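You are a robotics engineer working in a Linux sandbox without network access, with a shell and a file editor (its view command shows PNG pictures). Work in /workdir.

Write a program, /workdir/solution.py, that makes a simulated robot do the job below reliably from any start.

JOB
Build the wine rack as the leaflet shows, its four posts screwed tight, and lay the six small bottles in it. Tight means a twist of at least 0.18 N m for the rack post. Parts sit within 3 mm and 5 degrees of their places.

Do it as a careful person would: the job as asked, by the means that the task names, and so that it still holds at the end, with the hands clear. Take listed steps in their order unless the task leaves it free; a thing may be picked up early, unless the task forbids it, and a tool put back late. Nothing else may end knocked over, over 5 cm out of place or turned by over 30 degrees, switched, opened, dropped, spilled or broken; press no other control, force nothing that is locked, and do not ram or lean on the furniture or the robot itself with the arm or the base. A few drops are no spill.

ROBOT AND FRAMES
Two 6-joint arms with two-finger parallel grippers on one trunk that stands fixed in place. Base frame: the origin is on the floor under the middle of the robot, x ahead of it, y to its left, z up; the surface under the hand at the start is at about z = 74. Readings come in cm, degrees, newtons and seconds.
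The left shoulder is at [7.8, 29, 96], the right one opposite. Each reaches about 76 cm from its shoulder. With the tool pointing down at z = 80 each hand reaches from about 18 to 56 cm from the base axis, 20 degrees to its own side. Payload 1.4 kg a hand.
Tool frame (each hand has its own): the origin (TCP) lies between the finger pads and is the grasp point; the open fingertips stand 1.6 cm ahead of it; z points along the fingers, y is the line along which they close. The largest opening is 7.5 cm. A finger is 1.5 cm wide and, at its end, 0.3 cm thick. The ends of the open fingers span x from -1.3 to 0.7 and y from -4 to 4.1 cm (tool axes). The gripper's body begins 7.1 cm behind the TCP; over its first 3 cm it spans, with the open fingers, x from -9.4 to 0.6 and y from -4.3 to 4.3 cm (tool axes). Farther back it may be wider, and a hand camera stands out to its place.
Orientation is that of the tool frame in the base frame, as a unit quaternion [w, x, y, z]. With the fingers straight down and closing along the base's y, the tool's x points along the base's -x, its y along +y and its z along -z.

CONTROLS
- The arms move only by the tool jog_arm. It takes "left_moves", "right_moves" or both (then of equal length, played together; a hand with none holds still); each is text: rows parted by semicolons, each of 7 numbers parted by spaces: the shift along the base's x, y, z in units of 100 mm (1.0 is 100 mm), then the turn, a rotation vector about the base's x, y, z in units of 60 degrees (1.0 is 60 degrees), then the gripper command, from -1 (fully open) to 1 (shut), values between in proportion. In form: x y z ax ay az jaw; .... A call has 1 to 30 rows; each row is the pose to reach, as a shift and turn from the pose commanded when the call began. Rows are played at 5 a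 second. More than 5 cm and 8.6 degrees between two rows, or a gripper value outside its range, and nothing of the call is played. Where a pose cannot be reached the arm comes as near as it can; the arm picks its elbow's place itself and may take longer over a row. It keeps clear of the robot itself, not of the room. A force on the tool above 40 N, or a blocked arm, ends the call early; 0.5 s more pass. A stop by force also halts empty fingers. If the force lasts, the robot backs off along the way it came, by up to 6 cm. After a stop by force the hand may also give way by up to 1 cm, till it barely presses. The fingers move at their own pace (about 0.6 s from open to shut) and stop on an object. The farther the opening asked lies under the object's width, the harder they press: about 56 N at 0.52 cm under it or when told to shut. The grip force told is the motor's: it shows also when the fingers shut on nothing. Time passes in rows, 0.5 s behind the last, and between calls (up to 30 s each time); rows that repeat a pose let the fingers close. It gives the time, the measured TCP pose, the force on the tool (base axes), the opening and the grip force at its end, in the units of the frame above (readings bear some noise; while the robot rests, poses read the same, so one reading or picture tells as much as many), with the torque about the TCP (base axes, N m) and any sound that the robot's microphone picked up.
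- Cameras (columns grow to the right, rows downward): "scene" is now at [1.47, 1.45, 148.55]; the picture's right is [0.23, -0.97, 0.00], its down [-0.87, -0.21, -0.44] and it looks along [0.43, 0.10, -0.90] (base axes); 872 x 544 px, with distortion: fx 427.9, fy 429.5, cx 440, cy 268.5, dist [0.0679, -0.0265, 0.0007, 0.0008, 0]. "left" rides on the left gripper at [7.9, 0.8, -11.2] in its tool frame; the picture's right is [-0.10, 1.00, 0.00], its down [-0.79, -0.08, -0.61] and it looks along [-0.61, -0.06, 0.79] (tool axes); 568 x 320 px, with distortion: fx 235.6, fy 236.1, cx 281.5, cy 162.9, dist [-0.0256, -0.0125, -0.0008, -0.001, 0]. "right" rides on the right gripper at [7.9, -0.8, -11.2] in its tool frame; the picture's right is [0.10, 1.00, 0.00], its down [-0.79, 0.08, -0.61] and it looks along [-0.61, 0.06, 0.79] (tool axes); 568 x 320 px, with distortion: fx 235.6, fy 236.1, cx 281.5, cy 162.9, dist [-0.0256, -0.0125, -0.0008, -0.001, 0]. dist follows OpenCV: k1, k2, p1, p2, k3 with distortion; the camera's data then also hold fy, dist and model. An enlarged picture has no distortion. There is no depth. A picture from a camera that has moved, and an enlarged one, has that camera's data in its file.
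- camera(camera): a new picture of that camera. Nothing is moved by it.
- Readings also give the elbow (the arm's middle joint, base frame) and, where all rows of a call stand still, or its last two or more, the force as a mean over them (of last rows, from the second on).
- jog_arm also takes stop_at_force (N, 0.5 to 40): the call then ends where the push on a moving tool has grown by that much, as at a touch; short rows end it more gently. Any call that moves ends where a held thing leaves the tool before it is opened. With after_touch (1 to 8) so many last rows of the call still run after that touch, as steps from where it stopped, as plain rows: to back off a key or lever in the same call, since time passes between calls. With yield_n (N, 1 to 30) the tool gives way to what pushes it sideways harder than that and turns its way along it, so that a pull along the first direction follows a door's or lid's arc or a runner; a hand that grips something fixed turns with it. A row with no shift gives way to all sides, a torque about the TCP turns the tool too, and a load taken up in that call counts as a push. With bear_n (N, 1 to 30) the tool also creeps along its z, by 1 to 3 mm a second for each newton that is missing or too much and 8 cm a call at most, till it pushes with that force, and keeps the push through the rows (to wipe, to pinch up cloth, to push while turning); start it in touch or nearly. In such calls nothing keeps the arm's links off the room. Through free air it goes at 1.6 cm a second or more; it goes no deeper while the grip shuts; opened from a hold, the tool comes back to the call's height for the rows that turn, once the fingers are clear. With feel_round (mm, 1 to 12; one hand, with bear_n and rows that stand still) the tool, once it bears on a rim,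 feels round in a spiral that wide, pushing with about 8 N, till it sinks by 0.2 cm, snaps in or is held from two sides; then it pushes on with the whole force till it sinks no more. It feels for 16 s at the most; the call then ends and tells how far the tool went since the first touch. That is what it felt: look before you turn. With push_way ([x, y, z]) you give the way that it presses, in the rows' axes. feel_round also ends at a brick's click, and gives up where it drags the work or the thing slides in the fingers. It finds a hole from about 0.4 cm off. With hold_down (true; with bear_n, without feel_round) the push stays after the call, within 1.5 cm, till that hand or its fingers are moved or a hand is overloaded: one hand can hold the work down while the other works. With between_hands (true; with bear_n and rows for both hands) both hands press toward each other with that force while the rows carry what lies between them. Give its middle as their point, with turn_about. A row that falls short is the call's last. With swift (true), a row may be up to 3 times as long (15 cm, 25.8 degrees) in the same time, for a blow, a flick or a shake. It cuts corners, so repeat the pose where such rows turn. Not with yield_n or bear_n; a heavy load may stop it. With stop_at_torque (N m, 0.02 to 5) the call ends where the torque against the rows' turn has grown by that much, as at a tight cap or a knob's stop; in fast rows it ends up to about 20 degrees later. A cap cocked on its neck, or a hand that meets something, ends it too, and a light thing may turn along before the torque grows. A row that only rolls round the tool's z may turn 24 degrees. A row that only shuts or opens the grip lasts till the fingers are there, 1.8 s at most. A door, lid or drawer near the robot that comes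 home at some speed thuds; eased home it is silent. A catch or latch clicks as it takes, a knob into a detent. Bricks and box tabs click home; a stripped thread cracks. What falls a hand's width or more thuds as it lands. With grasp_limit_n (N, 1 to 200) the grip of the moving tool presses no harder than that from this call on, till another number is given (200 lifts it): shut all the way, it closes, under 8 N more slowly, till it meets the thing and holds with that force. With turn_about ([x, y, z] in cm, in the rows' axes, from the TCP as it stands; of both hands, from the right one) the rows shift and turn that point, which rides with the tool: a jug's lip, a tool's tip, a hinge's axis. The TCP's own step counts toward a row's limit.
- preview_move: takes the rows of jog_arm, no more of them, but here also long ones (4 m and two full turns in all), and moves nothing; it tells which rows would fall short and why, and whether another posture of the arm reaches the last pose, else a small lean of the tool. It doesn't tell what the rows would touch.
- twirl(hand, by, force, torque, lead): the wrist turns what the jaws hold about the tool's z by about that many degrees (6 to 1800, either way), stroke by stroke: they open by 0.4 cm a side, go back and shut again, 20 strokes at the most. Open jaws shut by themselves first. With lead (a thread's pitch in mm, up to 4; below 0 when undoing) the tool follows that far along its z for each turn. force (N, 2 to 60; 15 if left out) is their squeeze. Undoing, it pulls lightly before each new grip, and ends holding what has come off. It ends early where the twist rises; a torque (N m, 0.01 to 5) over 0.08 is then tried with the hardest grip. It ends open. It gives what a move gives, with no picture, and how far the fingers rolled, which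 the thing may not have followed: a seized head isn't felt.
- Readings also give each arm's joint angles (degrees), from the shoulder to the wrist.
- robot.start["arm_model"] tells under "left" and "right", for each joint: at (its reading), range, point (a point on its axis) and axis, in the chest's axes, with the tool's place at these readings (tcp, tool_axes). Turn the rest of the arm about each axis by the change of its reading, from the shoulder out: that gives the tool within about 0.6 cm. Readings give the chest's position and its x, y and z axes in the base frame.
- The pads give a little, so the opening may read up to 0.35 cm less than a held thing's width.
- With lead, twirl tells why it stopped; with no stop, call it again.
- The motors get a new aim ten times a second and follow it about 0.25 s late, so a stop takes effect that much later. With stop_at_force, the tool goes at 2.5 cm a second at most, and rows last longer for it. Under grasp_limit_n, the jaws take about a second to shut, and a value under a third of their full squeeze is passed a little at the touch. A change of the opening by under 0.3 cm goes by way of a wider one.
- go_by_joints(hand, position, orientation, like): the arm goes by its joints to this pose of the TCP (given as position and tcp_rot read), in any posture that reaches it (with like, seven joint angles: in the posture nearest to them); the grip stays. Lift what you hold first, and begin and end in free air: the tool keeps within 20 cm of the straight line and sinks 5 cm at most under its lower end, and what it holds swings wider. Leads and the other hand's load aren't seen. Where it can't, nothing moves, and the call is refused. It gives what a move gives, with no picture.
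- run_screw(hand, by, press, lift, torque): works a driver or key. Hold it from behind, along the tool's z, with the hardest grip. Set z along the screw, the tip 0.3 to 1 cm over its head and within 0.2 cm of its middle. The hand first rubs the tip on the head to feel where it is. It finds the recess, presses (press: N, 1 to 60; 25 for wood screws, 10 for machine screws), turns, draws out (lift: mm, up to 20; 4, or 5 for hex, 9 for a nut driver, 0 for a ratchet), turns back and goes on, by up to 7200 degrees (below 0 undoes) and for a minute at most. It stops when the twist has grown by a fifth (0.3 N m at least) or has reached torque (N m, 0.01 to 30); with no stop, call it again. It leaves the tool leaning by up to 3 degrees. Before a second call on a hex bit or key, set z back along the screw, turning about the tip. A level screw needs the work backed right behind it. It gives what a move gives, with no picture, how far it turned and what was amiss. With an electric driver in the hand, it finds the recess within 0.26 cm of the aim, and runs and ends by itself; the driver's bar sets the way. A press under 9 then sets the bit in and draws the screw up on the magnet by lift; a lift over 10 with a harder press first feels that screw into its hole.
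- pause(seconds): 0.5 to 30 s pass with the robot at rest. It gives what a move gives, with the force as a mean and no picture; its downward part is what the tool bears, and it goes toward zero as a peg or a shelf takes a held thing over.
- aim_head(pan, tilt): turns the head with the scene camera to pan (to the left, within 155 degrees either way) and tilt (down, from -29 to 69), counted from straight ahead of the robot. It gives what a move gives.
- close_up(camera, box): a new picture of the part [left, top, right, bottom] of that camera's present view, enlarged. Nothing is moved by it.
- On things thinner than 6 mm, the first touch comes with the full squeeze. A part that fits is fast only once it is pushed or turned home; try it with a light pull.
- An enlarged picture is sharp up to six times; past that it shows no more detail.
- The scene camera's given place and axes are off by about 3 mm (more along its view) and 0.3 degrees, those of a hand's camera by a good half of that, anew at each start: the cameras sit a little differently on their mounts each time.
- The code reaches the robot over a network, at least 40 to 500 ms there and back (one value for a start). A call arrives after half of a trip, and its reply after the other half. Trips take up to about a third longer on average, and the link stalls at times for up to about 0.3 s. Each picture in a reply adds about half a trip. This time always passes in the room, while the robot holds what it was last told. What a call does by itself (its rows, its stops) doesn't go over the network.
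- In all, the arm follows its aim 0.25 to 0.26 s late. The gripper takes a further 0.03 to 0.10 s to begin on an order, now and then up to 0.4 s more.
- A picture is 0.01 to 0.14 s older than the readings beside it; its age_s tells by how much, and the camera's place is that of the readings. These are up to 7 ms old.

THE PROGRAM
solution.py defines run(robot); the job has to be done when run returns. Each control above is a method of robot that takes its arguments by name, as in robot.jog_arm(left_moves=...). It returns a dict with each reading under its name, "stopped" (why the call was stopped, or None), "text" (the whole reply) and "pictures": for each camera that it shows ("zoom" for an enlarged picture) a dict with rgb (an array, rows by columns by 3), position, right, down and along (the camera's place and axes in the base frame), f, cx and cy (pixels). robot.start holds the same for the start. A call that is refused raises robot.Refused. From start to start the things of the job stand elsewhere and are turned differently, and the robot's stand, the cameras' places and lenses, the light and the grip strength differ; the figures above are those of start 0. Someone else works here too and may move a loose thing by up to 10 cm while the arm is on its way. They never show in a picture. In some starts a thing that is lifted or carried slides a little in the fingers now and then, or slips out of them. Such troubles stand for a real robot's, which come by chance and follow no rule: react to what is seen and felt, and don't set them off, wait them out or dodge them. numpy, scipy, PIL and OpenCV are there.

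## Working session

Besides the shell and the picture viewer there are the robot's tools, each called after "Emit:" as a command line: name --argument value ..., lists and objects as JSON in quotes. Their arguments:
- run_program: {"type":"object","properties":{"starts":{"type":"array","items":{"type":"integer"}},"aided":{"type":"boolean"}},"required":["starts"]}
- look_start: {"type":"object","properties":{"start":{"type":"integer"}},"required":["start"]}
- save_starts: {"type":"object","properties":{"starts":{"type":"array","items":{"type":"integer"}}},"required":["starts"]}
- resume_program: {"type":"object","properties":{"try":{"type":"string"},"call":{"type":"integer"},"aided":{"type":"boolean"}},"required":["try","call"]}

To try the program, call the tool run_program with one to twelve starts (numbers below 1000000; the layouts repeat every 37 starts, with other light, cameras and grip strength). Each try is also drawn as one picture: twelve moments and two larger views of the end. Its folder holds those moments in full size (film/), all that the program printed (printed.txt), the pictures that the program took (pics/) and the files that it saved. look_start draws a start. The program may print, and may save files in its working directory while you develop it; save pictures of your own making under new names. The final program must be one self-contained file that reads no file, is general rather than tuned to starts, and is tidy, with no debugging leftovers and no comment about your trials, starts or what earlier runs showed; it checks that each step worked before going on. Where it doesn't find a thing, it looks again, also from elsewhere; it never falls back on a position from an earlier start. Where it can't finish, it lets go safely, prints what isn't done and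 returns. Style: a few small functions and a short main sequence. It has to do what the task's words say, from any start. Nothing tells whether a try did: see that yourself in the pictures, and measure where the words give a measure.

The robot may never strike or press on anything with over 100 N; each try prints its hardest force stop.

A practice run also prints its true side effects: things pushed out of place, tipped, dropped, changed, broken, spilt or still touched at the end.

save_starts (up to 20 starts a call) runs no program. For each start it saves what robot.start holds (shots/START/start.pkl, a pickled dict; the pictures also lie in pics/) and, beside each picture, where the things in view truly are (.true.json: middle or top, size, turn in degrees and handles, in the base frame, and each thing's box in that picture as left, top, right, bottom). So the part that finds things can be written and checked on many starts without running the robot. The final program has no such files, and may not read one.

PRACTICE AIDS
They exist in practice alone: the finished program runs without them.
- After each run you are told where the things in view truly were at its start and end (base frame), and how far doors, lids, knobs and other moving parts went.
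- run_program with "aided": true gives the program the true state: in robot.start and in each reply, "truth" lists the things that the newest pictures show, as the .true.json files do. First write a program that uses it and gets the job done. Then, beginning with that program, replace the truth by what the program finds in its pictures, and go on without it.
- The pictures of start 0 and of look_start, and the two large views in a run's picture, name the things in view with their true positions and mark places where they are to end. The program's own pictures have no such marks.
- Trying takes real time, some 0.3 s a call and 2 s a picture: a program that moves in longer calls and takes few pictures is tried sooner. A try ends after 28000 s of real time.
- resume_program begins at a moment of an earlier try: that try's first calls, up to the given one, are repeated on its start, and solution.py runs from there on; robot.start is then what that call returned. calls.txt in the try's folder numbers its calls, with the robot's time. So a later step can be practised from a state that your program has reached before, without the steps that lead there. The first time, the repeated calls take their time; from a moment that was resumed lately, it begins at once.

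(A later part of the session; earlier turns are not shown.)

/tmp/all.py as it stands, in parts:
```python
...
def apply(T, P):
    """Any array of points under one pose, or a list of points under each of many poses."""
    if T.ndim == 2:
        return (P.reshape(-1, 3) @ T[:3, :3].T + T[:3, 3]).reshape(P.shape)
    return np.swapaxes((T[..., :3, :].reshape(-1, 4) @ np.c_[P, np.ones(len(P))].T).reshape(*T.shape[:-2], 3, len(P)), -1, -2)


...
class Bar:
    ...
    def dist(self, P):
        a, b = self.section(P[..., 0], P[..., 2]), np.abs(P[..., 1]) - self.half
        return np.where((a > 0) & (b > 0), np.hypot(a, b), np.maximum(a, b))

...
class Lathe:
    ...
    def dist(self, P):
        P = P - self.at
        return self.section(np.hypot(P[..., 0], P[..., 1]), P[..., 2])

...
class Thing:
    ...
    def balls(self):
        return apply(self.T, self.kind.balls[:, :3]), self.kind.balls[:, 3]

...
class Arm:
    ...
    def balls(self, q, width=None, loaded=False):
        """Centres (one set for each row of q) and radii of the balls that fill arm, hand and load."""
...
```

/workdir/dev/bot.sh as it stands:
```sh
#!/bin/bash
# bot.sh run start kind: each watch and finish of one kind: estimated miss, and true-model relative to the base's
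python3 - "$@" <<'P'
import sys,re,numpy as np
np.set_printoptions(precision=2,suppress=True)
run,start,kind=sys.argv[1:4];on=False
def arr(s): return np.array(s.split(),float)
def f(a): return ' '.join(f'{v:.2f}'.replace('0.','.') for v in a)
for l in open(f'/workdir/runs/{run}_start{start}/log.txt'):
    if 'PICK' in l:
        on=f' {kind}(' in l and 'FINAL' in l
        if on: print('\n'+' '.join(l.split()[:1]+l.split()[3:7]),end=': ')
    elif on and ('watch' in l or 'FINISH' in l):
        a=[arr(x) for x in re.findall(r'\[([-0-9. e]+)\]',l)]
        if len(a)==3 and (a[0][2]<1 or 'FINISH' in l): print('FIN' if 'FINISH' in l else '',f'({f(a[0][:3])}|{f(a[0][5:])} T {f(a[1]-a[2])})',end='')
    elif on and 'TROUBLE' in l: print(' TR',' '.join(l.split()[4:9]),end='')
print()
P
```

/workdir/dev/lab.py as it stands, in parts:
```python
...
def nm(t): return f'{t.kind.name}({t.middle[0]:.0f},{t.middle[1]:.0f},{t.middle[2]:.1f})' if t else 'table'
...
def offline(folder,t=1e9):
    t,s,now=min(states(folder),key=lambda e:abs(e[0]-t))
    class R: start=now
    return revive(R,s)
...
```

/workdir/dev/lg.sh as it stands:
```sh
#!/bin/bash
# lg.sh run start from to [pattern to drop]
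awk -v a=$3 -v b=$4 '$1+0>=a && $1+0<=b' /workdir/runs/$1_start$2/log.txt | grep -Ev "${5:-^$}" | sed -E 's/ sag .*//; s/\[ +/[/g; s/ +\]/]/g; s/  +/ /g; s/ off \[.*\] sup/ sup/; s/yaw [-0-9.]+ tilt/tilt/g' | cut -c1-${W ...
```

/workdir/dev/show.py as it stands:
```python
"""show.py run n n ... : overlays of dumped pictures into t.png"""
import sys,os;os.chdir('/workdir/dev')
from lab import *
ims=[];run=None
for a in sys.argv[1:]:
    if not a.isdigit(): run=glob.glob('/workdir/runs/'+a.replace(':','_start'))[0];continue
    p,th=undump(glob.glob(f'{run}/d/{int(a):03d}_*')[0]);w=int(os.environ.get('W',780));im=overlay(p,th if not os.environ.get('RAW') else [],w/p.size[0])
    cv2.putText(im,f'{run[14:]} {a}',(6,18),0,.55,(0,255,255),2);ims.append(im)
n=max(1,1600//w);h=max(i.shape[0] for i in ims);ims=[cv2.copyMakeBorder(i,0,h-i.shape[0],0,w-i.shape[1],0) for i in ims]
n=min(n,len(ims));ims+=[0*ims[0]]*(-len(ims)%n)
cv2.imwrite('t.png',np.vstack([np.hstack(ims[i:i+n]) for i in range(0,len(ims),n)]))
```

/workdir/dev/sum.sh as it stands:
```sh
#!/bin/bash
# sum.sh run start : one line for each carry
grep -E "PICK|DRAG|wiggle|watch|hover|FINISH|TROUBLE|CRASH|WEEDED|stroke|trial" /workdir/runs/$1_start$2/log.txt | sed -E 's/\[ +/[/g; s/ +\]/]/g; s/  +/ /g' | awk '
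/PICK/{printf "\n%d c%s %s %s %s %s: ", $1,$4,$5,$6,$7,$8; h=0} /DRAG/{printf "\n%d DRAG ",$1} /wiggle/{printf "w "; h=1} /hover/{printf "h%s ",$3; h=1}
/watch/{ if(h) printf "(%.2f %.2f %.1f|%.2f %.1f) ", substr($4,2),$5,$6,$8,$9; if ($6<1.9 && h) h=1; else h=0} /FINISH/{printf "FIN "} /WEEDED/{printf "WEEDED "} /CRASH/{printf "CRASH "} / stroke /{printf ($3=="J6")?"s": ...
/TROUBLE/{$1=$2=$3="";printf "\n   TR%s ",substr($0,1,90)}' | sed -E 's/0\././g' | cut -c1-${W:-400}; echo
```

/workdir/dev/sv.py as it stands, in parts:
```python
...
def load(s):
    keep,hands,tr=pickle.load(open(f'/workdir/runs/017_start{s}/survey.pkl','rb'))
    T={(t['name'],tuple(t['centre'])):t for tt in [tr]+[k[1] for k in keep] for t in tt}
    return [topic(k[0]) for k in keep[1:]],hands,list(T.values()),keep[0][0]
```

```bash
cd /workdir; python3 - <<'P'
import json,glob
for s in range(37):
    fs=glob.glob(f'shots/{s}/pics/*.true.json')+glob.glob(f'shots/{s}/*.true.json')
    seen={}
    for f in fs:
        d=json.load(open(f))
        d=d if isinstance(d,list) else d.get('things',d)
        for t in d:
            c=t.get('centre') or t.get('middle')
            seen[(t['name'],tuple(c))]=t
    odd=[f"{n[:9]}{list(c)} t{t.get('tilt')} y{t.get('yaw')}" for (n,c),t in seen.items() if (t.get('tilt',0)>=8 or c[0]<22.5 or c[0]>60)]
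    print(s,len(seen),'; '.join(odd))
P
```

```text
0 16 small mer[20.8, 56.7, 83.2] t0 y-153.0; small mer[66.5, -42.1, 76.5] t90 y-96.0
1 16 cross tie[21.1, 50.7, 75.2] t5 y-85.0; small mer[36.9, 60.9, 76.3] t91 y-179.0; small mer[64.5, -21.7, 76.4] t91 y88.0; rack post[22.0, 35.4, 79.8] t0 y86.0; rack post[18.4, 12.2, 79.0] t0 y10.0
2 16 small mer[31.7, 49.1, 76.4] t91 y5.0; cross tie[60.9, -43.5, 75.4] t0 y-16.0; small mer[61.1, -65.4, 76.3] t91 y178.0
3 16 small mer[20.1, 23.9, 84.0] t0 y-104.0; small mer[19.4, -51.5, 84.0] t0 y-91.0; small mer[27.8, -14.0, 76.4] t91 y175.0; small mer[66.0, -50.5, 76.7] t88 y135.0
4 16 small mer[61.1, -40.8, 84.0] t0 y19.0; rack post[60.5, -50.9, 79.0] t0 y110.0
5 16 
6 16 
7 16 small mer[36.8, 35.6, 77.1] t91 y112.0
8 16 small mer[44.5, -60.5, 76.4] t91 y1.0; rack post[20.8, -17.5, 79.0] t0 y-26.0
9 16 small mer[28.2, 60.0, 76.4] t91 y-178.0; cross tie[60.5, -41.5, 74.6] t0 y-77.0; small mer[40.9, -55.1, 76.3] t91 y-6.0
10 16 small mer[22.4, 42.6, 83.2] t0 y74.0
11 16 small mer[35.2, 59.6, 76.4] t91 y-15.0; small mer[33.6, -55.1, 76.4] t91 y2.0; rack post[61.5, -21.4, 79.0] t0 y-82.0
12 16 cross tie[60.3, 32.5, 75.4] t0 y84.0; bottle ra[60.4, -6.1, 75.4] t0 y101.0; small mer[59.7, -65.3, 76.3] t91 y5.0
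13 16 small mer[67.3, -32.3, 83.2] t0 y-30.0; rack post[61.3, 2.5, 79.0] t0 y96.0; rack post[61.7, 47.1, 79.0] t0 y163.0; rack post[75.3, -31.7, 79.0] t0 y-83.0
14 16 small mer[24.2, 20.2, 77.2] t91 y133.0; small mer[39.0, 44.3, 76.4] t91 y0.0; small mer[20.5, -52.5, 84.0] t0 y-114.0; small mer[65.6, -51.5, 76.8] t88 y-95.0; rack post[34.1, 17.8, 76.1] t90 y-110.0
15 16 small mer[20.2, -35.1, 84.0] t0 y158.0; rack post[20.2, 8.7, 79.0] t0 y57.0
16 16 neck rail[18.9, 6.1, 75.9] t0 y87.0; rack post[19.9, -46.4, 79.0] t0 y-3.0
17 16 small mer[50.5, 49.6, 76.3] t91 y180.0; small mer[21.8, -56.9, 83.2] t0 y179.0; small mer[47.0, -64.1, 76.3] t91 y179.0; rack post[19.7, 8.8, 79.0] t0 y-174.0
18 16 small mer[22.0, 40.7, 84.0] t0 y-97.0
19 16 small mer[39.5, 60.0, 76.3] t91 y179.0; small mer[56.6, 60.9, 76.3] t91 y-2.0; small mer[48.5, -55.6, 76.3] t91 y1.0
20 16 small mer[29.6, 44.7, 76.3] t91 y178.0
21 16 small mer[55.5, -59.2, 76.3] t91 y177.0
22 16 
23 16 small mer[20.0, -17.2, 83.2] t0 y175.0; small mer[38.0, -60.1, 76.4] t91 y1.0; rack post[18.3, 38.8, 79.8] t0 y-33.0
24 16 small mer[70.3, -42.1, 83.2] t0 y177.0; rack post[60.4, 46.2, 79.0] t0 y156.0
25 16 small mer[62.5, -28.5, 83.2] t0 y-101.0; small mer[70.3, -36.4, 76.8] t88 y-138.0; rack post[42.0, 52.7, 75.3] t90 y-6.0
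26 16 small mer[22.1, 41.3, 84.0] t0 y-64.0; small mer[37.1, -60.7, 76.3] t91 y-177.0; rack post[50.2, 48.7, 75.3] t90 y-3.0; rack post[19.6, 9.5, 79.0] t0 y94.0; rack post[58.4, -36.8, 75.3] t90 y-85.0
27 16 small mer[25.1, 50.3, 76.4] t91 y-1.0; small mer[20.1, -65.5, 76.3] t91 y-4.0
28 16 cross tie[63.2, -37.1, 75.3] t7 y127.0
29 0 
30 16 small mer[35.2, -63.9, 76.3] t91 y178.0
31 16 small mer[47.7, 60.5, 76.3] t91 y-178.0; small mer[41.5, -55.3, 76.3] t91 y-4.0
32 16 cross tie[62.0, -33.9, 74.6] t0 y-91.0
33 16 small mer[42.0, 49.6, 76.3] t91 y2.0; cross tie[61.3, -37.7, 74.6] t0 y-80.0
34 16 small mer[60.5, 39.0, 84.0] t0 y81.0; small mer[62.1, -35.3, 84.0] t0 y-52.0
35 16 small mer[21.9, 0.4, 83.2] t0 y-67.0; small mer[20.4, 38.2, 83.2] t0 y138.0; small mer[64.0, -53.1, 76.8] t88 y-98.0; rack post[18.5, -60.9, 79.0] t0 y-88.0; rack post[21.7, -23.1, 79.0] t0 y139.0
36 16 
```

```bash
cd /workdir; dev/sum.sh 025 53 | head -20; grep -h "resync" runs/025_start*/log.txt | wc -l; grep -B1 "resync" runs/025_start{38,44,47,48,54,55,45,51}/log.txt | grep move | sed -E 's/runs.025_start//; s/.log.txt-//; s/err .* dq/dq/; s/ sag.*//; s/  +/ /g; s/\[ /[/g' | awk '$2>20' | head -70
```

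```text
60 c28 r bottle rail(35,-24,76.2) g0: h11 (.10 .20 2.7|.19 2.6) h15 (-.09 -.01 2.0|-.09 2.1) FIN 
127 c90 r neck rail(35,-18,76.7) g0: h11 (.12 .10 2.5|.12 2.6) h7 (.06 .03 1.9|.05 1.9) FIN 
180 c143 r post(32,-33,79.8) g0 cost: h7 (.07 -.02 .5|-.03 .5) ssssssSFIN 
329 c218 l post(25,17,79.0) g0 cost: h7 (-.21 .08 1.0|.06 1.0) (-.12 -.02 3.1|.03 3.1) h7 (-.03 .17 1.1|.12 1.1) (-.08 -.06 3.1|-.07 3.1) h7 (.01 -.08 .4|-.08 .4) sssssssSFIN 
513 c326 l post(25,54,79.0) g1 cost: WEEDED 
   TR   329 something has been moved 
526 c336 l post(25,54,79.0) g1 cost: 
565 c359 r post(24,13,78.8) g0 cost: h11 (-.08 -.19 1.0|-.14 1.0) (-.17 .03 3.0|.04 3.0) h7 (.03 -.03 .4|.02 .4) ssssssSFIN 
742 c450 l bottle(50,11,83.2) g5 cost: 
789 c475 r post(20,-46,79.0) g1 cost: 
831 c500 l post(24,-11,78.9) g0 cost: h7 (-.23 -.04 1.2|-.01 1.2) (-.16 -.05 3.0|-.00 3.0) h11 (-.03 -.02 .6|-.02 .6) sssssssSFIN 
1025 c607 r bottle(38,-49,83.2) g4 cost: h11 (.05 .02 -.0|.02 .0) FIN 
1085 c648 r bottle(28,-49,83.2) g2 cost: h7 (-.02 .02 -.1|.02 -.0) FIN 
1135 c683 r bottle(55,-43,83.2) g2 cost: h7 (-.12 .03 -.0|.03 -.0) FIN 
1184 c719 l bottle rail(34,29,76.2) g7: WEEDED 
   TR   724 something has been moved 
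1209 c731 l bottle rail(34,29,76.3) g7: h11 (-.08 .04 2.0|.03 2.0) FIN 
   TR   773 no way to move a neck rail 
   TR   781 no way to move a neck rail 
61
38 885.6 move l 1 [-12.55 56.86 99.87] dq [1.66 10.19 0.37 -2.67 8.17 3.73]
38 942.1 move l 1 [-9.74 57.83 101.65] dq [4.26 4.58 3. -4.27 2.92 2.02]
38 962.6 move l 1 [18.15 12.87 87.66] dq [-0.03 -0.51 -3.23 5.42 0.51 0.03]
38 1008.1 move l 1 [-11.19 58.8 100.55] dq [4.07 9.28 -0.39 -4.16 5.89 4.82]
38 1028.0 move l 1 [18.19 12.52 87.24] dq [0.79 -0.53 -2.25 4.14 -0.05 0.82]
38 1063.0 move l 1 [-8.23 58.42 101.92] dq [6.17 3.97 3. -3.83 2.03 5.09]
38 1119.9 move l 1 [-9.39 57.09 101.58] dq [3.47 3.39 4.49 -3.92 2.08 3.39]
38 1140.7 move l 1 [18.16 12.44 87.53] dq [0.28 -0.2 -3.47 4.95 -0.03 0. ]
38 1186.7 move l 1 [-13.95 57.29 100.94] dq [-0.44 10.88 -3.41 -2.31 6.1 -0.13]
38 1241.0 move l 1 [28.71 23.94 100.73] dq [0.51 3.75 -5.96 3.28 0.44 1.21]
38 2131.7 move r 1 [60.01 -21. 95.19] dq [0.59 -3. 4.89 -3.24 -0.39 -0.57]
44 1335.4 move l 8 [43.93 -0.05 93.15] dq [0.51 -3.86 6.35 -3.37 0.65 0.53]
44 1586.1 move l 5 [38.94 23.77 89.33] dq [-0.02 -0.17 -0.25 -1.28 4.72 -0.33]
47 1741.2 move r 1 [48.25 -51.94 87.73] dq [0.24 0.22 -1.14 3.6 0.61 0.14]
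54 1248.5 move r 10 [40.17 -0.43 84.04] dq [0.06 0.03 -0.41 2.13 -3.76 -0.13]
54 1384.4 move l 6 [-13.21 55.16 105.76] dq [0.43 1.73 -3.56 2. 2.43 -0.68]
55 1195.7 move l 8 [41.49 -3.53 83.6 ] dq [0.2 -1.79 4.12 0.13 -1.71 -1.14]
55 1599.5 move r 5 [41.84 -5.46 91.64] dq [0.18 1.07 0.04 3.67 -0.67 -1.81]
45 984.0 move l 5 [47.48 33.83 93.76] dq [0.81 -2.76 3.65 -2.88 -0.72 -1.09]
45 1197.3 move r 12 [20.5 -10.76 83.79] dq [-0.13 5.37 3.54 0.3 -1.43 1.54]
45 1297.2 move r 9 [51.73 -10.02 83.07] dq [1.49 3.28 -0.31 -8.44 -0.75 1.96]
45 1399.5 move l 9 [38.23 5.42 83.35] dq [0.7 1.17 -0.46 3.53 -0.46 1.27]
51 1476.8 move l 1 [54.31 30.68 88.24] dq [-0.29 -4.6 6.99 -2.92 -2.42 0.03]
51 1894.2 move r 7 [51.31 -22. 91.58] dq [0.15 -1.56 2.57 -3.75 -0.03 -0.26]
```

```bash
cd /workdir; grep -h ">>" runs/025_start*/log.txt | sed -E 's/^ *[0-9.]+ +>> [0-9]+ //; s/[-0-9.]+/N/g' | cut -c1-260 | sort | uniq -c | sort -rn | head -20; grep -rh "joints allow" runs/0*/printed.txt runs/0*/log.txt dev/*.txt 2>/dev/null | cut -c1-400 | head -5
```

```text
    281 jog_arm ['stops so far: N']
    236 jog_arm ['stops so far: N, the hardest at N N']
     48 jog_arm ["left hand out of reach, approached as far as the arm can: row N (row N: the arm would meet the robot's body; short by N cm and N degrees)"]
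     28 jog_arm ['stopped in row N (right hand): the torque grew by the amount asked; the commanded pose is now the measured one']
     11 jog_arm ['stopped in row N (left hand): the torque grew by the amount asked; the commanded pose is now the measured one']
      9 jog_arm ["right hand out of reach, approached as far as the arm can: row N (row N: the arm would meet the robot's body; short by N cm and N degrees)"]
      6 jog_arm ['left hand out of reach, approached as far as the arm can: row N (row N: joint N at its end (N is at the shoulder); short by N cm and N degrees)']
      4 jog_arm ['stops so far: N, the hardest at N N', 'stopped in row N (right hand): the force on the tool passed its limit at N N (the readings are from after the stop); the commanded pose is now the measured one']
      3 go_by_joints ['stops so far: N, the hardest at N N']
      3 go_by_joints ['stops so far: N']
      1 jog_arm ['stops so far: N', 'stopped in row N (right hand): the arm was blocked (hand on something outside); the commanded pose is now the measured one']
      1 jog_arm ['stopped in row N (right hand): the held thing left the tool; the commanded pose is now the measured one']
      1 jog_arm ['stopped in row N (left hand): the held thing left the tool; the commanded pose is now the measured one']
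      1 jog_arm ['right hand out of reach, approached as far as the arm can: row N (row N: joint N at its end (N is at the shoulder); short by N cm and N degrees)']
      1 jog_arm ["right hand out of reach, approached as far as the arm can: row N (row N: the arm can't take that pose from this posture; short by N cm and N degrees)"]
      1 jog_arm ["left hand out of reach, approached as far as the arm can: row N (row N: the arm can't take that pose from this posture; short by N cm and N degrees)"]
left joints allow a turn about the tool's z of: [50.0, -130.0]
right joints allow a turn about the tool's z of: [120.0, -40.0]
left joints allow a turn about the tool's z of: [130.0, -130.0]
right joints allow a turn about the tool's z of: [130.0, -130.0]
   >> 153.4 jog_arm ["left joints allow a turn about the tool's z of: [130.0, -70.0]", "right joints allow a turn about the tool's z of: [70.0, -130.0]"]
```

```bash
cd /workdir; dev/sum.sh 025 45 | tail -28 | cut -c1-220; dev/lg.sh 025 45 1180 1330 "views|track" | cut -c1-170 | head -70
```

```text
1034 c610 r bottle(34,-51,83.3) g4 cost: h15 (-1.85 2.45 4.5|2.45 4.1) h15 (-1.73 2.73 4.5|2.75 3.9) h15 (-1.66 1.96 5.2|2.10 3.1) h15 (-1.57 2.24 5.2|2.42 3.0) 
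   TR   704 the right arm was stopped: stopped in row 8 (right hand): the arm was blocked (hand 
1222 c725 r bottle(32,-43,83.9) g4 cost: h15 
   TR   761 the bottle does not sit in the fingers as it should WEEDED 
1320 c782 l bottle(36,46,83.1) g4 cost: h7 (-.03 -.11 .1|-.11 .1) FIN 
1368 c816 l bottle(23,46,83.1) g2 cost: h7 (.02 -.28 -.1|-.28 .1) (-.67 -.66 .9|-.65 1.4) h7 (.01 .21 .1|.21 .1) (-.35 -.07 1.9|-.07 2.0) h7 (.15 .08 .1|.08 .1) FIN 
1443 c874 l bottle(24,-10,83.1) g5 cost: 
1486 c896 l bottle(33,21,83.8) g2 cost: h7 (-.02 -.00 -.0|-.00 .0) FIN 
1532 c930 r bottle rail(41,-28,76.2) g1: h7 (.09 -.08 2.2|.07 1.9) FIN 
1594 c970 r neck rail(39,-23,76.7) g1: h7 (-.09 .01 2.2|-.06 2.3) FIN 
1643 c1007 r cross tie(47,-35,75.3) g0: h7 (-.01 -.11 .5|-.11 .5) (-.01 -.11 -.0|-.11 -.0) FIN 
1690 c1044 l cross tie(36,35,75.3) g0: h7 (-.03 -.05 .5|-.05 .4) FIN 
1740 c1079 r bottle(51,-14,82.4) g15 cost: 
1793 c1105 r bottle(42,-26,83.9) g4 cost: h7 (-.07 .16 -.1|.16 -.0) (.31 -.04 1.6|-.04 1.9) h7 (-.11 .08 -.0|.08 -.1) FIN 
1851 c1150 r bottle(45,-60,76.4) g7 cost: 
1894 c1175 r bottle(48,-37,77.4) g4 cost: h7 (.13 .02 .4|.02 .1) FIN 
   TR   1209 no way to move a bottle 
   TR   1217 no way to move a bottle 
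   TR   1223 no way to move a bottle 
   TR   1229 no way to move a bottle 
   TR   1235 no way to move a bottle 
   TR   1241 no way to move a bottle 
   TR   1247 no way to move a bottle 
   TR   1253 no way to move a bottle 
   TR   1259 no way to move a bottle 
   TR   1265 no way to move a bottle 
   TR   1271 no way to move a bottle 

 1182.5 move r 11 [42.17 -0.91 82.66] err [2.29 1.82 4.03 5.94 -7.72 -1.12] dq [0.15 -3.44 0.12 -6.33 2.07 -0.1]
 1182.5 look r 402 ok moved [0.09 0.08 0.37 0.47 -1.01 -0.14] sup 0.68 362
 1182.5 watch miss [-1.57 2.24 5.2 -2.01 2.42 2.95] true-model [0.17 0.15 0.51] tilt 92 | base true-model [-0.04 0.25 -0.] tilt 0
 1187.5 >> 704 jog_arm ['stops so far: 1', 'stopped in row 8 (right hand): the arm was blocked (hand on something outside); the commanded pose is now the measured one']
 1187.5 TROUBLE call 704 the right arm was stopped: stopped in row 8 (right hand): the arm was blocked (hand on something outside); the commanded pose is now the measured
 1189.8 >> 705 jog_arm ['stops so far: 1']
 1189.8 move r 6 [40.46 -2.74 84.74] err [-2.14 -2.03 -4.35 -5.51 5.6 0.59] dq [-0. 2.6 3.29 1.81 -0.6 -0.3]
 1197.3 >> 706 jog_arm ['stops so far: 1']
 1197.3 move r 12 [20.5 -10.76 83.79] err [-3.24 -0.78 -2.48 -1.37 10.3 -1.08] dq [-0.13 5.37 3.54 0.3 -1.43 1.54]
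 1197.3 resync right [0.27 -0.53 -2.27 3.71 -3.15 1.3]
 1198.2 >> 707 go_by_joints ['stops so far: 1']
 1199.9 >> 708 jog_arm ['stops so far: 1']
 1199.9 move r 1 [23.94 -10.07 86.29] err [0.21 -0.09 0.01 -0.39 -0.74 -0.12] dq [-0.13 -0.33 -0.06 -0.1 0.57 -0.16]
 1199.9 look r 410 ok moved [0.25 -0.5 0.14 -0.33 0.6 0.55] sup 0.64 716
 1203.5 >> 711 jog_arm ['stops so far: 1']
 1203.5 move r 4 [22.63 -10.91 81.88] err [-1.05 -0.9 -1.54 -3.68 2.76 -0.34] dq [-0.21 1.61 0.76 1.66 2.63 -0.43]
 1204.8 >> 712 jog_arm ['stops so far: 1']
 1204.8 move r 2 [23.49 -10.22 81.48] err [-0.19 -0.22 -0.75 -2.25 0.98 -0.24] dq [0.49 0.77 -0.26 0.83 1.93 0.47]
 1206.0 >> 713 jog_arm ['stops so far: 1']
 1206.0 move r 2 [23.7 -10.07 81.32] err [0.03 -0.06 0.25 0.51 0.25 -0.34] dq [-0.41 -0.47 0.12 0.39 -0.57 0.07]
 1207.0 >> 714 jog_arm ['stops so far: 1']
 1208.4 >> 715 jog_arm ['stops so far: 1']
 1210.9 >> 716 jog_arm ['stops so far: 1']
 1210.9 move r 8 [24.53 -14.54 87.25] err [0.45 0.29 0.8 1.64 -1.39 -0.07] dq [0.06 -0.98 -0.39 -0.24 -1.54 0.18]
 1210.9 look r 412 ok moved [0.14 0.16 0.03 -0.1 -0.16 0.41] sup 0.77 1019
 1210.9 SURVEY call 717
 1219.1 >> 718 jog_arm ['stops so far: 1']
 1222.6 >> 719 jog_arm ['stops so far: 1']
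 1222.6 move r 7 [-11.84 -56.19 105.64] err [0.08 0.02 -0. -0.52 0.2 0.11] dq [0.03 -0.67 0.82 -0.68 -0.15 -0.04]
 1222.6 PICK call 725 r bottle(32,-43,83.9) g4 cost 2.6 -> [47.22 -2.42 79.5] FINAL [] true-model [-0.32 0.11 0.09] tilt 0
 1228.7 >> 726 jog_arm ['stops so far: 1']
 1233.3 >> 727 jog_arm ['stops so far: 1']
 1233.3 move r 1 [27.47 -46.9 93.28] err [0.09 -0.1 -0.18 -0.31 -0.39 -0.03] dq [0.06 0.36 -0.05 -0.59 -0.27 -0.17]
 1233.3 look r 427 ok moved [-0.29 0.01 0.21 -0.32 -0.94 -0.41] sup 0.81 1147
 1235.4 >> 729 jog_arm ['stops so far: 1']
 1235.4 move r 1 [27.46 -46.39 85.42] err [-0.17 0.06 0.06 0.17 0.24 -0.06] dq [-0.28 -0.18 0.22 0.29 0.26 -0.11]
 1235.4 look r 429 ok moved [0.01 0.01 -0.02 0.01 -0.51 -0.19] sup 0.68 1038
 1238.7 >> 731 jog_arm ['stops so far: 1']
 1238.7 move r 4 [29.57 -44.69 83.96] err [0.06 -0.08 -0. 0.09 -0.13 -0.24] dq [-0.04 0.1 -0.07 -0.15 -0.24 0.16]
 1238.7 look r 431 ok moved [0.01 0.05 0.03 0.06 0.05 -0.1] sup 0.65 1088
 1241.2 >> 733 jog_arm ['stops so far: 1']
 1241.2 move r 1 [30.06 -44.02 83.62] err [-0.01 -0.01 0.08 -0.2 -0.39 0.04] dq [-0.05 -0.1 0.04 0.03 -0.18 -0.4]
 1242.7 >> 734 jog_arm ['stops so far: 1']
 1242.7 move r 3 [31.91 -42.17 82.25] err [0.07 0.12 0.03 0.07 0.11 0.32] dq [0.31 -0.04 -0.09 0.23 0.06 0.02]
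 1244.2 >> 735 jog_arm ['stops so far: 1']
 1244.2 shut 4.79
 1246.2 >> 736 jog_arm ['stops so far: 1']
 1246.2 move r 6 [32.05 -42.43 86.55] err [0.13 -0.28 -0.68 -1.58 0.7 0.45] dq [0.2 0.51 -0.47 -1.54 1.4 0.6]
 1246.2 picked 4.79 grip [0.06 0.05 -0.44 -0.05 0.6 -0.24]
 1253.8 >> 738 jog_arm ['stops so far: 1']
 1254.7 >> 739 jog_arm ['stops so far: 1']
 1254.7 move r 9 [40.68 -3.64 84.04] err [0.7 -1.17 -0.02 -2. -0.71 -0.91] dq [-1. 0.21 -0.19 0.52 1.78 -0.85]
 1254.7 look r 434 ok moved [-0.12 -0.17 -0.36 -0.74 0.07 -0.49] sup 0.78 773
 1254.7 watch miss [1.37 0.49 4.6 1.01 0.5 4.49] true-model [0.01 -0.02 -0.03] tilt 92 | base true-model [-0.11 0.04 -0.] tilt 0
 1258.4 >> 743 jog_arm ['stops so far: 1']
 1258.4 move r 3 [40.56 -3.68 83.48] err [0.5 -1.09 2.05 -2.6 -2.01 -1.31] dq [-0.17 -2.39 -1. 3.62 3.46 -0.18]
 1258.4 look r 438 ok moved [0.07 -0.12 0.09 -0.31 -0.13 -0.03] sup 0.77 750
 1258.4 watch miss [1.38 0.61 4.41 1.02 0.62 4.57] true-model [0.1 0.01 -0.01] tilt 91 | base true-model [-0.11 0.07 -0.] tilt 0
 1262.2 >> 747 jog_arm ['stops so far: 1']
 1262.2 move r 4 [40.82 -3.86 83.37] err [0.81 -1.28 2.69 -3.12 -3.17 -2.13] dq [-0.12 -3.12 -1.19 4.17 4.88 0.02]
 1263.9 >> 748 jog_arm ['stops so far: 1']
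 1263.9 move r 4 [41.05 -3.8 83.28] err [1.05 -1.21 3.19 -3.31 -4.91 -2.4] dq [0.28 -3.87 -0.67 3.3 6.38 0.02]
 1265.8 >> 749 jog_arm ['stops so far: 1']
 1265.8 move r 5 [41.44 -4.01 82.8] err [1.44 -1.43 3.31 -3.22 -5.57 -2.92] dq [-0.12 -4.04 -0.42 2.62 6.78 -0.08]
 1267.5 >> 750 jog_arm ['stops so far: 1']
 1267.5 move r 3 [41.65 -3.7 83.36] err [1.65 -1.12 1.98 -3.23 -5.23 -2.7] dq [-0.12 -1.57 -1. 0.93 6.48 -0.18]
 1269.1 >> 751 jog_arm ['stops so far: 1']
 1269.1 move r 4 [41.78 -3.68 83.24] err [1.77 -1.09 2.55 -2.96 -6.51 -2.9] dq [0.08 -2.62 -0.29 0.17 7.28 -0.18]
 1270.8 >> 752 jog_arm ['stops so far: 1']
 1270.8 move r 4 [41.7 -3.76 82.76] err [1.7 -1.18 2.68 -3.21 -6.7 -2.85] dq [0.18 -2.97 0.03 0.2 7.58 -0.28]
```

```bash
cd /workdir; cat > dev/t25.py <<'P'
from lab import *
for t in (1182.5,1258.4,1263.9,1270.8):
    c=offline('025_start45',t);arm=c.arms[1]
    C,R=arm.balls(arm.q,arm.width)
    print(t,'q',arm.q,'F',c.link.now['right_contact_force'],c.link.now['right_torque'])
    for th in c.fixed+c.things:
        if th is arm.held: continue
        d=th.dist(C,9.)-R;k=d.argmin()
        if d[k]<2.5: print('   ',nm(th),d[k].round(2),'ball',k,apply(inv(arm.T),C[k]),R[k],'at',C[k])
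    B,r=arm.held.balls
    for th in c.things:
        if th is not arm.held and (th.dist(B)-r).min()<1: print('   held',nm(th),(th.dist(B)-r).min())
P
cd dev; python3 t25.py; cd ..; python3 dev/show.py 025:45 438 441 402 405; ls runs/025_start45/d | sed -n '436,445p'
```

```text
1182.5 q [ 47.32  29.02 120.17 -14.44 122.9   35.72] F [-9.2, -4.2, 28.0] [-0.44, 0.17, -0.17]
    bottle(38,-2,79.2) -0.58 ball 11 [ 0.54 -2.56  1.45] 0.19756097560975608 at [43.04 -3.32 81.11]
   held bottle(38,-2,79.2) -1.0900000810623167
1258.4 q [ 42.75  31.37 100.58  26.26 112.52  39.03] F [-1.6, -3.8, 15.8] [-0.01, -0.12, -0.11]
    bottle(40,-2,79.4) 0.06 ball 12 [0.54 2.56 1.45] 0.19756097560975608 at [40.9  -1.19 81.85]
   held bottle(40,-2,79.4) -0.5300000190734862
1263.9 q [ 43.99  30.29 104.79  19.58 117.41  39.27] F [-7.4, -6.3, 27.3] [0.14, -0.24, -0.11]
    bottle(40,-2,79.4) -0.14 ball 12 [0.54 2.56 1.45] 0.19756097560975608 at [41.59 -1.33 81.66]
   held bottle(40,-2,79.4) -0.7727293252944945
1270.8 q [ 43.89  31.19 105.49  16.48 118.61  38.97] F [-6.3, -9.1, 28.3] [0.15, -0.11, -0.08]
    bottle(40,-2,79.4) -0.58 ball 12 [0.54 2.56 1.45] 0.19756097560975608 at [42.31 -1.3  81.17]
   held bottle(40,-2,79.4) -1.449999976158142
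436_track.pkl
437_track.pkl
438_look.pkl
439_track.pkl
440_track.pkl
441_track.pkl
442_track.pkl
443_track.pkl
444_track.pkl
445_track.pkl
```

View /workdir/dev/t.png

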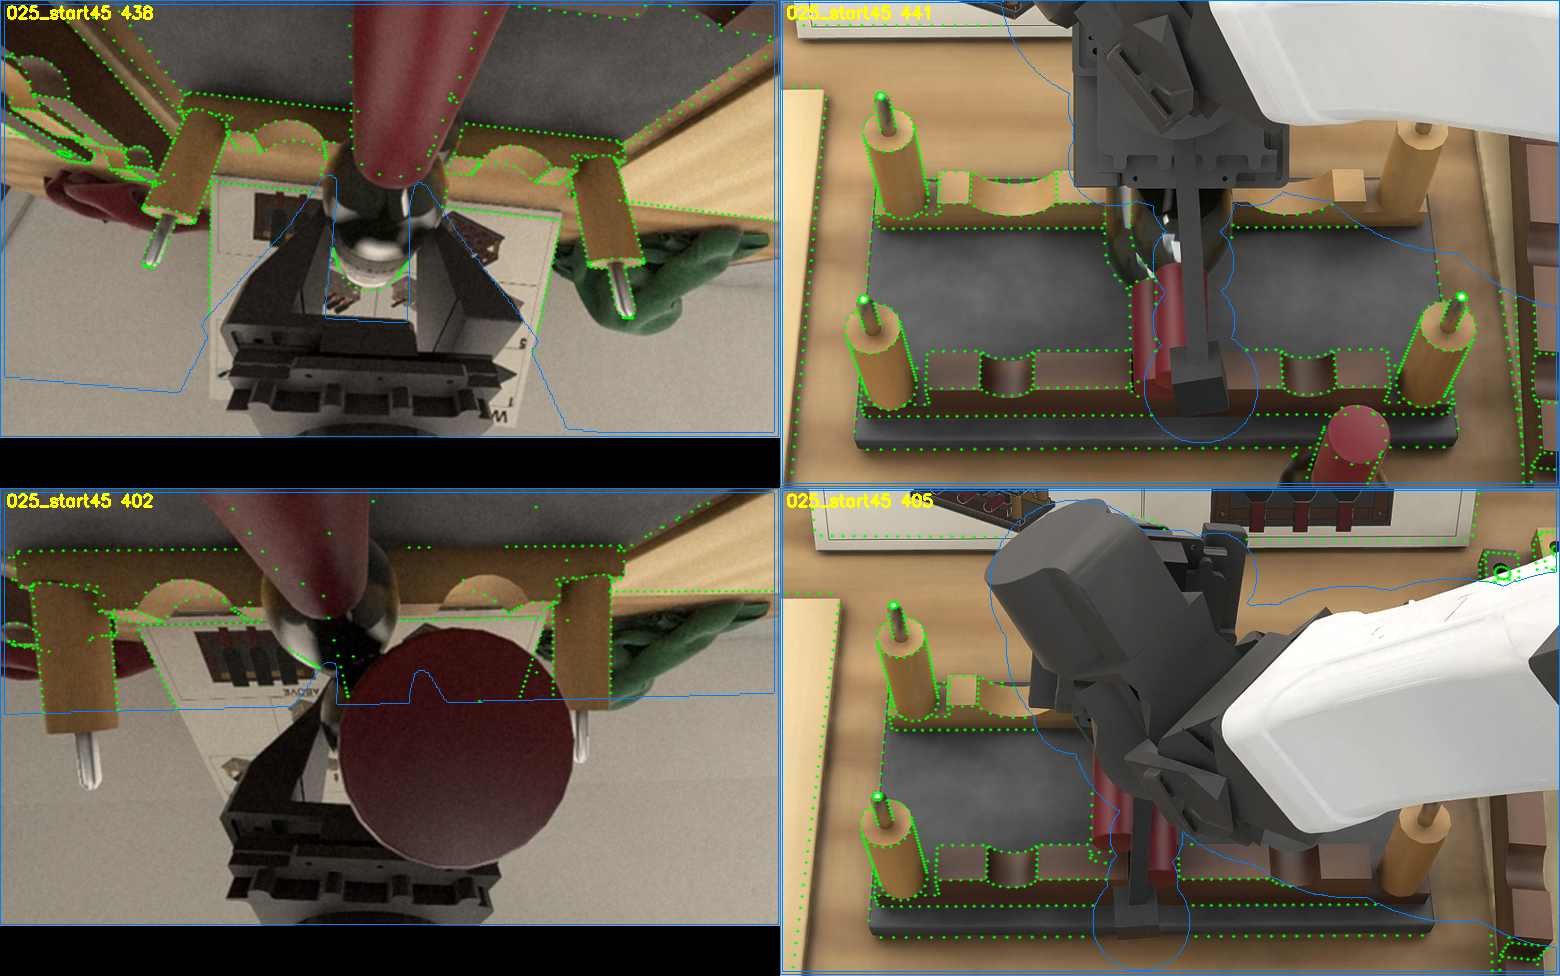

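```bash
cd /workdir; for s in 38 40 44 45 47 48 51 52 53 54 55; do echo -n "== $s"; dev/bot.sh 025 $s bottle | cut -c1-260; done | sed -E 's/bottle\([^)]*\)//' | grep -E "==|FIN" | awk '{print}' | sed -E 's/^([0-9]+)\.[0-9] [0-9]+ /\1 /; s/\(([-.0-9]+) ([-.0-9]+) ([-.0-9]+)\|[-.0-9]+ T ([-.0-9]+) ([-.0-9]+) ([-.0-9]+)\)/(\2 T\4)/g' | cut -c1-150
```

```text
== 38
1417 l  g4:  (-.01 T.13)FIN (-.10 T.33)
1476 r  g4:  (.02 T.15)FIN (.03 T.14)
1545 l  g4:  (.09 T.30)FIN (.21 T.16)
1918 r  g4:  (.20 T.14) (.05 T.08)FIN (-.03 T.26)
2056 l  g6:  (-.07 T.14)FIN (.06 T.01)
2166 r  g4:  (-.06 T.25)FIN (.07 T.13)
== 40
1315 r  g4:  (-.03 T.18)FIN (-.02 T.17)
1366 l  g2:  (-.74 T.08) (.01 T.11) TR the bottle does not sitFIN (-.29 T.41)
1449 l  g2:  (-.11 T.12)FIN (-.14 T.17)
1497 r  g2:  (.24 T.07) (-.03 T.12)FIN (-.02 T.11)
1811 l  g4:  (-.88 T.10) (-.01 T.05)FIN (-.05 T.09)
2041 l  g4:  (-.83 T.05) (.12 T.04) TR the bottle does not sitFIN (.29 T-.14)
2104 r  g4:  (.10 T.07) TR the bottle does not sitFIN (.31 T-.13)
2165 r  g4:  (.09 T.04) TR the bottle does not sitFIN (.34 T-.16)
2222 r  g4:  (-.06 T.11)FIN (.07 T.01)
2440 l  g4:  (-.08 T.10)FIN (-.15 T.22) TR a part has left its TR no way to move a TR no way to move a TR no way to move a TR no way to move a TR no w
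== 44
1108 r  g4:  (-.02 T.05)FIN (.04 T.10)
1159 r  g2:  (.17 T.14) (-.01 T.21)FIN (.19 T.02)
1230 l  g4:  (.15 T.01) (.49 T.09) (.17 T.01)FIN (-.01 T.18)
1604 r  g4:  (-.19 T.14) (-.46 T.11) (-.06 T.11)FIN (.05 T.00)
1658 l  g0:  (.10 T-.01)FIN (-.07 T.14)
1748 l  g2:  (-.04 T.26)FIN (.10 T.11)
== 45
963 l  g4:  (.06 T.07) TR the bottle does not sitFIN (.35 T-.13)
1320 l  g4:  (-.11 T.14)FIN (.02 T.01)
1368 l  g2:  (-.28 T.30) (-.66 T.06) (.21 T.09) (.08 T.11)FIN (-.01 T.20)
1486 l  g2:  (-.00 T-.03)FIN (-.04 T.02)
1793 r  g4:  (.16 T.07) (.08 T.06)FIN (-.00 T.13)
1894 r  g4:  (.02 T.01)FIN (.05 T.11) TR no way to move a TR no way to move a TR no way to move a TR no way to move a TR no way to move a TR no way to
== 47
1185 l  g4:  (-.14 T.17) (-.47 T-.01) (-.34 T.16) (.03 T.11)FIN (.24 T-.11)
1287 l  g4:  (.15 T-.02) (.15 T-.01) (.12 T-.04)FIN (.04 T.09)
1391 r  g4:  (.21 T-.09) (.17 T-.05) (.12 T.00)FIN (.07 T.05)
1801 l  g4:  (.08 T.14)FIN (.17 T.06)
1879 r  g4:  (.10 T.02)FIN (.14 T.08)
1953 r  g4:  (-.16 T.21) (.06 T.31) TR the bottle does not sitFIN (.26 T.09)
2055 l  g4:  (-.09 T.17)FIN (.10 T-.04)
== 48
1182 r  g4:  (-.04 T.05)FIN (.13 T-.13)
1236 r  g2:  (-.01 T-.04)FIN (.24 T-.21)
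1296 l  g2:  (.24 T.04) (-.06 T.05)FIN (-.02 T.01)
1634 l  g2:  (.08 T.04)FIN (.22 T.00)
1759 r  g4:  (-.01 T-.02)FIN (.09 T-.01)
1862 l  g4:  (.10 T.09)FIN (.16 T.03)
== 51
1235 l  g4:  (-.04 T.18)FIN (.03 T.13)
1296 r  g2:  (-.12 T.16)FIN (-.12 T.16)
1359 r  g4:  (-.07 T.05)FIN (.11 T-.02)
1639 l  g6:  (.22 T.16) (.03 T.17) TR the bottle does not sitFIN (.12 T.18)
1714 r  g4:  (.10 T.01)FIN (.03 T.18)
1767 l  g6:  (-.08 T.06)FIN (-.22 T.18)
2023 r  g6:  (-.19 T.09) (-.26 T.07) (-.04 T.06) TR the bottle does not sitFIN (-.20 T.12)
2111 r  g4:  (.11 T.02) TR the bottle does not sitFIN (.08 T.08)
2298 r  g4:  (.16 T.12) (.34 T.12) (.32 T.13) (.24 T.09) (.57 T.08) (.07 T.06)FIN (-.00 .15 -.00|-.0
== 52
1004 l  g4:  (.02 T.11)FIN (.13 T.00)
1052 l  g2:  (.19 T.12) (.21 T.19) (.30 T.29) (.12 T.40) TR the bottle does not sitFIN (.29 T.21)
1154 l  g2:  (.12 T-.01)FIN (.15 T-.01)
== 53
1025 r  g4:  (.02 T.21)FIN (.17 T.06)
1085 r  g2:  (.02 T.17)FIN (.02 T.18)
1135 r  g2:  (.03 T.02)FIN (.06 T.10)
== 54
1154 r  g4:  (-.04 T-.01)FIN (-.09 T.05)
1215 r  g2:  (-.14 T.13) (-.39 T.07) (.25 T.15) (-.01 T.10)FIN (-.03 T.13)
1301 l  g2:  (-.09 T.20)FIN (-.04 T.15)
1647 l  g4:  (-.55 T.24) (-.00 T.20)FIN (.15 T.18)
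1706 l  g6:  (-.22 T.30) (.08 T.29) TR the bottle does not sitFIN (.34 T.05)
1785 r  g4:  (.04 T.15)FIN (.19 T.09)
1891 r  g4:  (.04 T.21)FIN (.08 T.17)
== 55
1013 l  g4:  (-.08 T.11)FIN (.02 T.02)
1080 r  g2:  (.04 T.04)FIN (-.10 T.18)
1150 l  g2:  (.13 T.06) (-.02 T.21)FIN (.22 T-.04)
1508 r  g4:  (.06 T.09)FIN (.20 T.04)
1564 r  g4:  (.15 T.07) (.06 T.16)FIN (.10 T.12)
1641 l  g0:  (.01 T.07)FIN (.10 T-.03)
```

```bash
cd /workdir; grep -E "PICK.*bottle\((6[0-9]|7)" runs/025_start{37,38,40,51}/log.txt | cut -c1-200; grep -h -B1 -A3 "held thing left" runs/025_start*/log.txt | cut -c1-200 | head -20;  grep -l "held thing left" runs/025_start*/log.txt; ls runs/025_start51 runs/025_start51/film; grep -B2 "FINISH" runs/025_start{51,47}/log.txt | grep -A1 TROUBLE | cut -c1-200
```

```text
runs/025_start38/log.txt: 2106.9 PICK call 1170 r bottle(65,-22,76.3) g9 cost 10.6 -> [ 47.9 -17.1  77.3]  [] true-model [-0.14 -0.13  0.15] yaw 88.0 tilt 91
runs/025_start40/log.txt: 2266.6 PICK call 1296 r bottle(66,-51,76.4) g11 cost 11.8 -> [ 38.45 -56.39  77.3 ]  [] true-model [-0.15  0.41  0.28] yaw 135.0 tilt 88
runs/025_start51/log.txt: 1822.9 PICK call 1079 r bottle(66,-52,76.5) g11 cost 12.0 -> [ 51.   -30.28  76.5 ]  [] true-model [-0.08  0.38  0.27] yaw -95.0 tilt 88
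   94.9  picked 1.95 grip [ 0.03 -0.09 -0.22 -0.16  0.4   0.08]
   97.8    >> 43 jog_arm ['stopped in row 8 (left hand): the held thing left the tool; the commanded pose is now the measured one']
   97.8 TROUBLE call 43 the left arm was stopped: stopped in row 8 (left hand): the held thing left the tool; the commanded pose is now the measured one
   97.8 SURVEY call 43
  105.8    move l 8 [-12.87  54.89 106.61] err [0.73 0.12 1.12 2.23 1.5  1.85] dq [ 1.23 -2.52  0.4  -0.55  0.79  2.98] sag [-0.31  0.32 -0.87  0.67 -0.47 -0.75] lag [0.63 1.63 0.91 0.98 1.06 0.84]
  105.8   track 15 base(41,2,76.1) 1 [ 0.   -0.   -0.   -0.    0.   -0.01] 0.93 244
--
  189.1   shut 0.77
  192.9    >> 93 jog_arm ['stopped in row 16 (right hand): the held thing left the tool; the commanded pose is now the measured one']
  192.9 TROUBLE call 93 the right arm was stopped: stopped in row 16 (right hand): the held thing left the tool; the commanded pose is now the measured one
  192.9   haul [10.91 -1.44  0.  ] [ 8.04 -0.95 -0.  ] [3.9, -0.1, -1.2]
  198.4    move r 7 [ 37.77 -21.85  84.42] err [-0.48  0.02  0.3  -0.2   0.7  -0.2 ] dq [ 0.23 -0.62  0.08  1.23  0.12  0.41] sag [-0.04 -0.03 -0.15 -0.66 -0.14 -0.18] lag [0.61 1.06 1.14 0.99 1.   1.
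  198.4   track 39 base(35,-6,76.2) 1 [ -1.4    0.19   0.     0.    -0.   -14.41] 0.93 242
runs/025_start37/log.txt
runs/025_start54/log.txt
runs/025_start51:
calls.txt
d
film
film.png
log.txt
pics
printed.txt
solution.py
states.pkl

runs/025_start51/film:
00_0s.png
01_70s.png
02_127s.png
03_238s.png
04_378s.png
05_577s.png
06_842s.png
07_1046s.png
08_1290s.png
09_1679s.png
10_2066s.png
11_2425s.png
runs/025_start51/log.txt- 1701.3 TROUBLE call 999 the bottle does not sit in its place
runs/025_start51/log.txt: 1701.3 FINISH bottle(36,-5,87.9) miss [-0.05  0.12 -0.46 -0.    0.13 -0.11] true-model [0.41 0.38 0.16] yaw 82.0 tilt 90 | base true-model [0.23 0.31 0.01] yaw 81.0 tilt 0
--
runs/025_start51/log.txt- 2102.8 TROUBLE call 1267 the bottle does not sit in its place
runs/025_start51/log.txt: 2102.8 FINISH bottle(34,-19,88.3) miss [ 0.02 -0.2   0.49 -0.02 -0.2   0.2 ] true-model [0.12 0.23 0.09] yaw 88.0 tilt 92 | base true-model [0.   0.06 0.01] yaw 81.0 tilt 0
--
runs/025_start51/log.txt- 2159.3 TROUBLE call 1307 the bottle does not sit in its place
runs/025_start51/log.txt: 2159.3 FINISH bottle(34,-20,88.1) miss [ 0.25  0.08  0.43  0.07  0.09 -0.15] true-model [0.06 0.32 0.33] yaw 87.0 tilt 92 | base true-model [-0.02  0.06  0.01] yaw 81.0 tilt 
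--
runs/025_start47/log.txt- 2040.9 TROUBLE call 1043 the bottle does not sit in its place
runs/025_start47/log.txt: 2040.9 FINISH bottle(35,0,88.0) miss [ 0.03  0.26 -0.19 -0.02  0.26  0.  ] true-model [ 0.26 -0.25  0.07] yaw 89.0 tilt 90 | base true-model [ 0.17 -0.26 -0.  ] yaw -91.0 til
```

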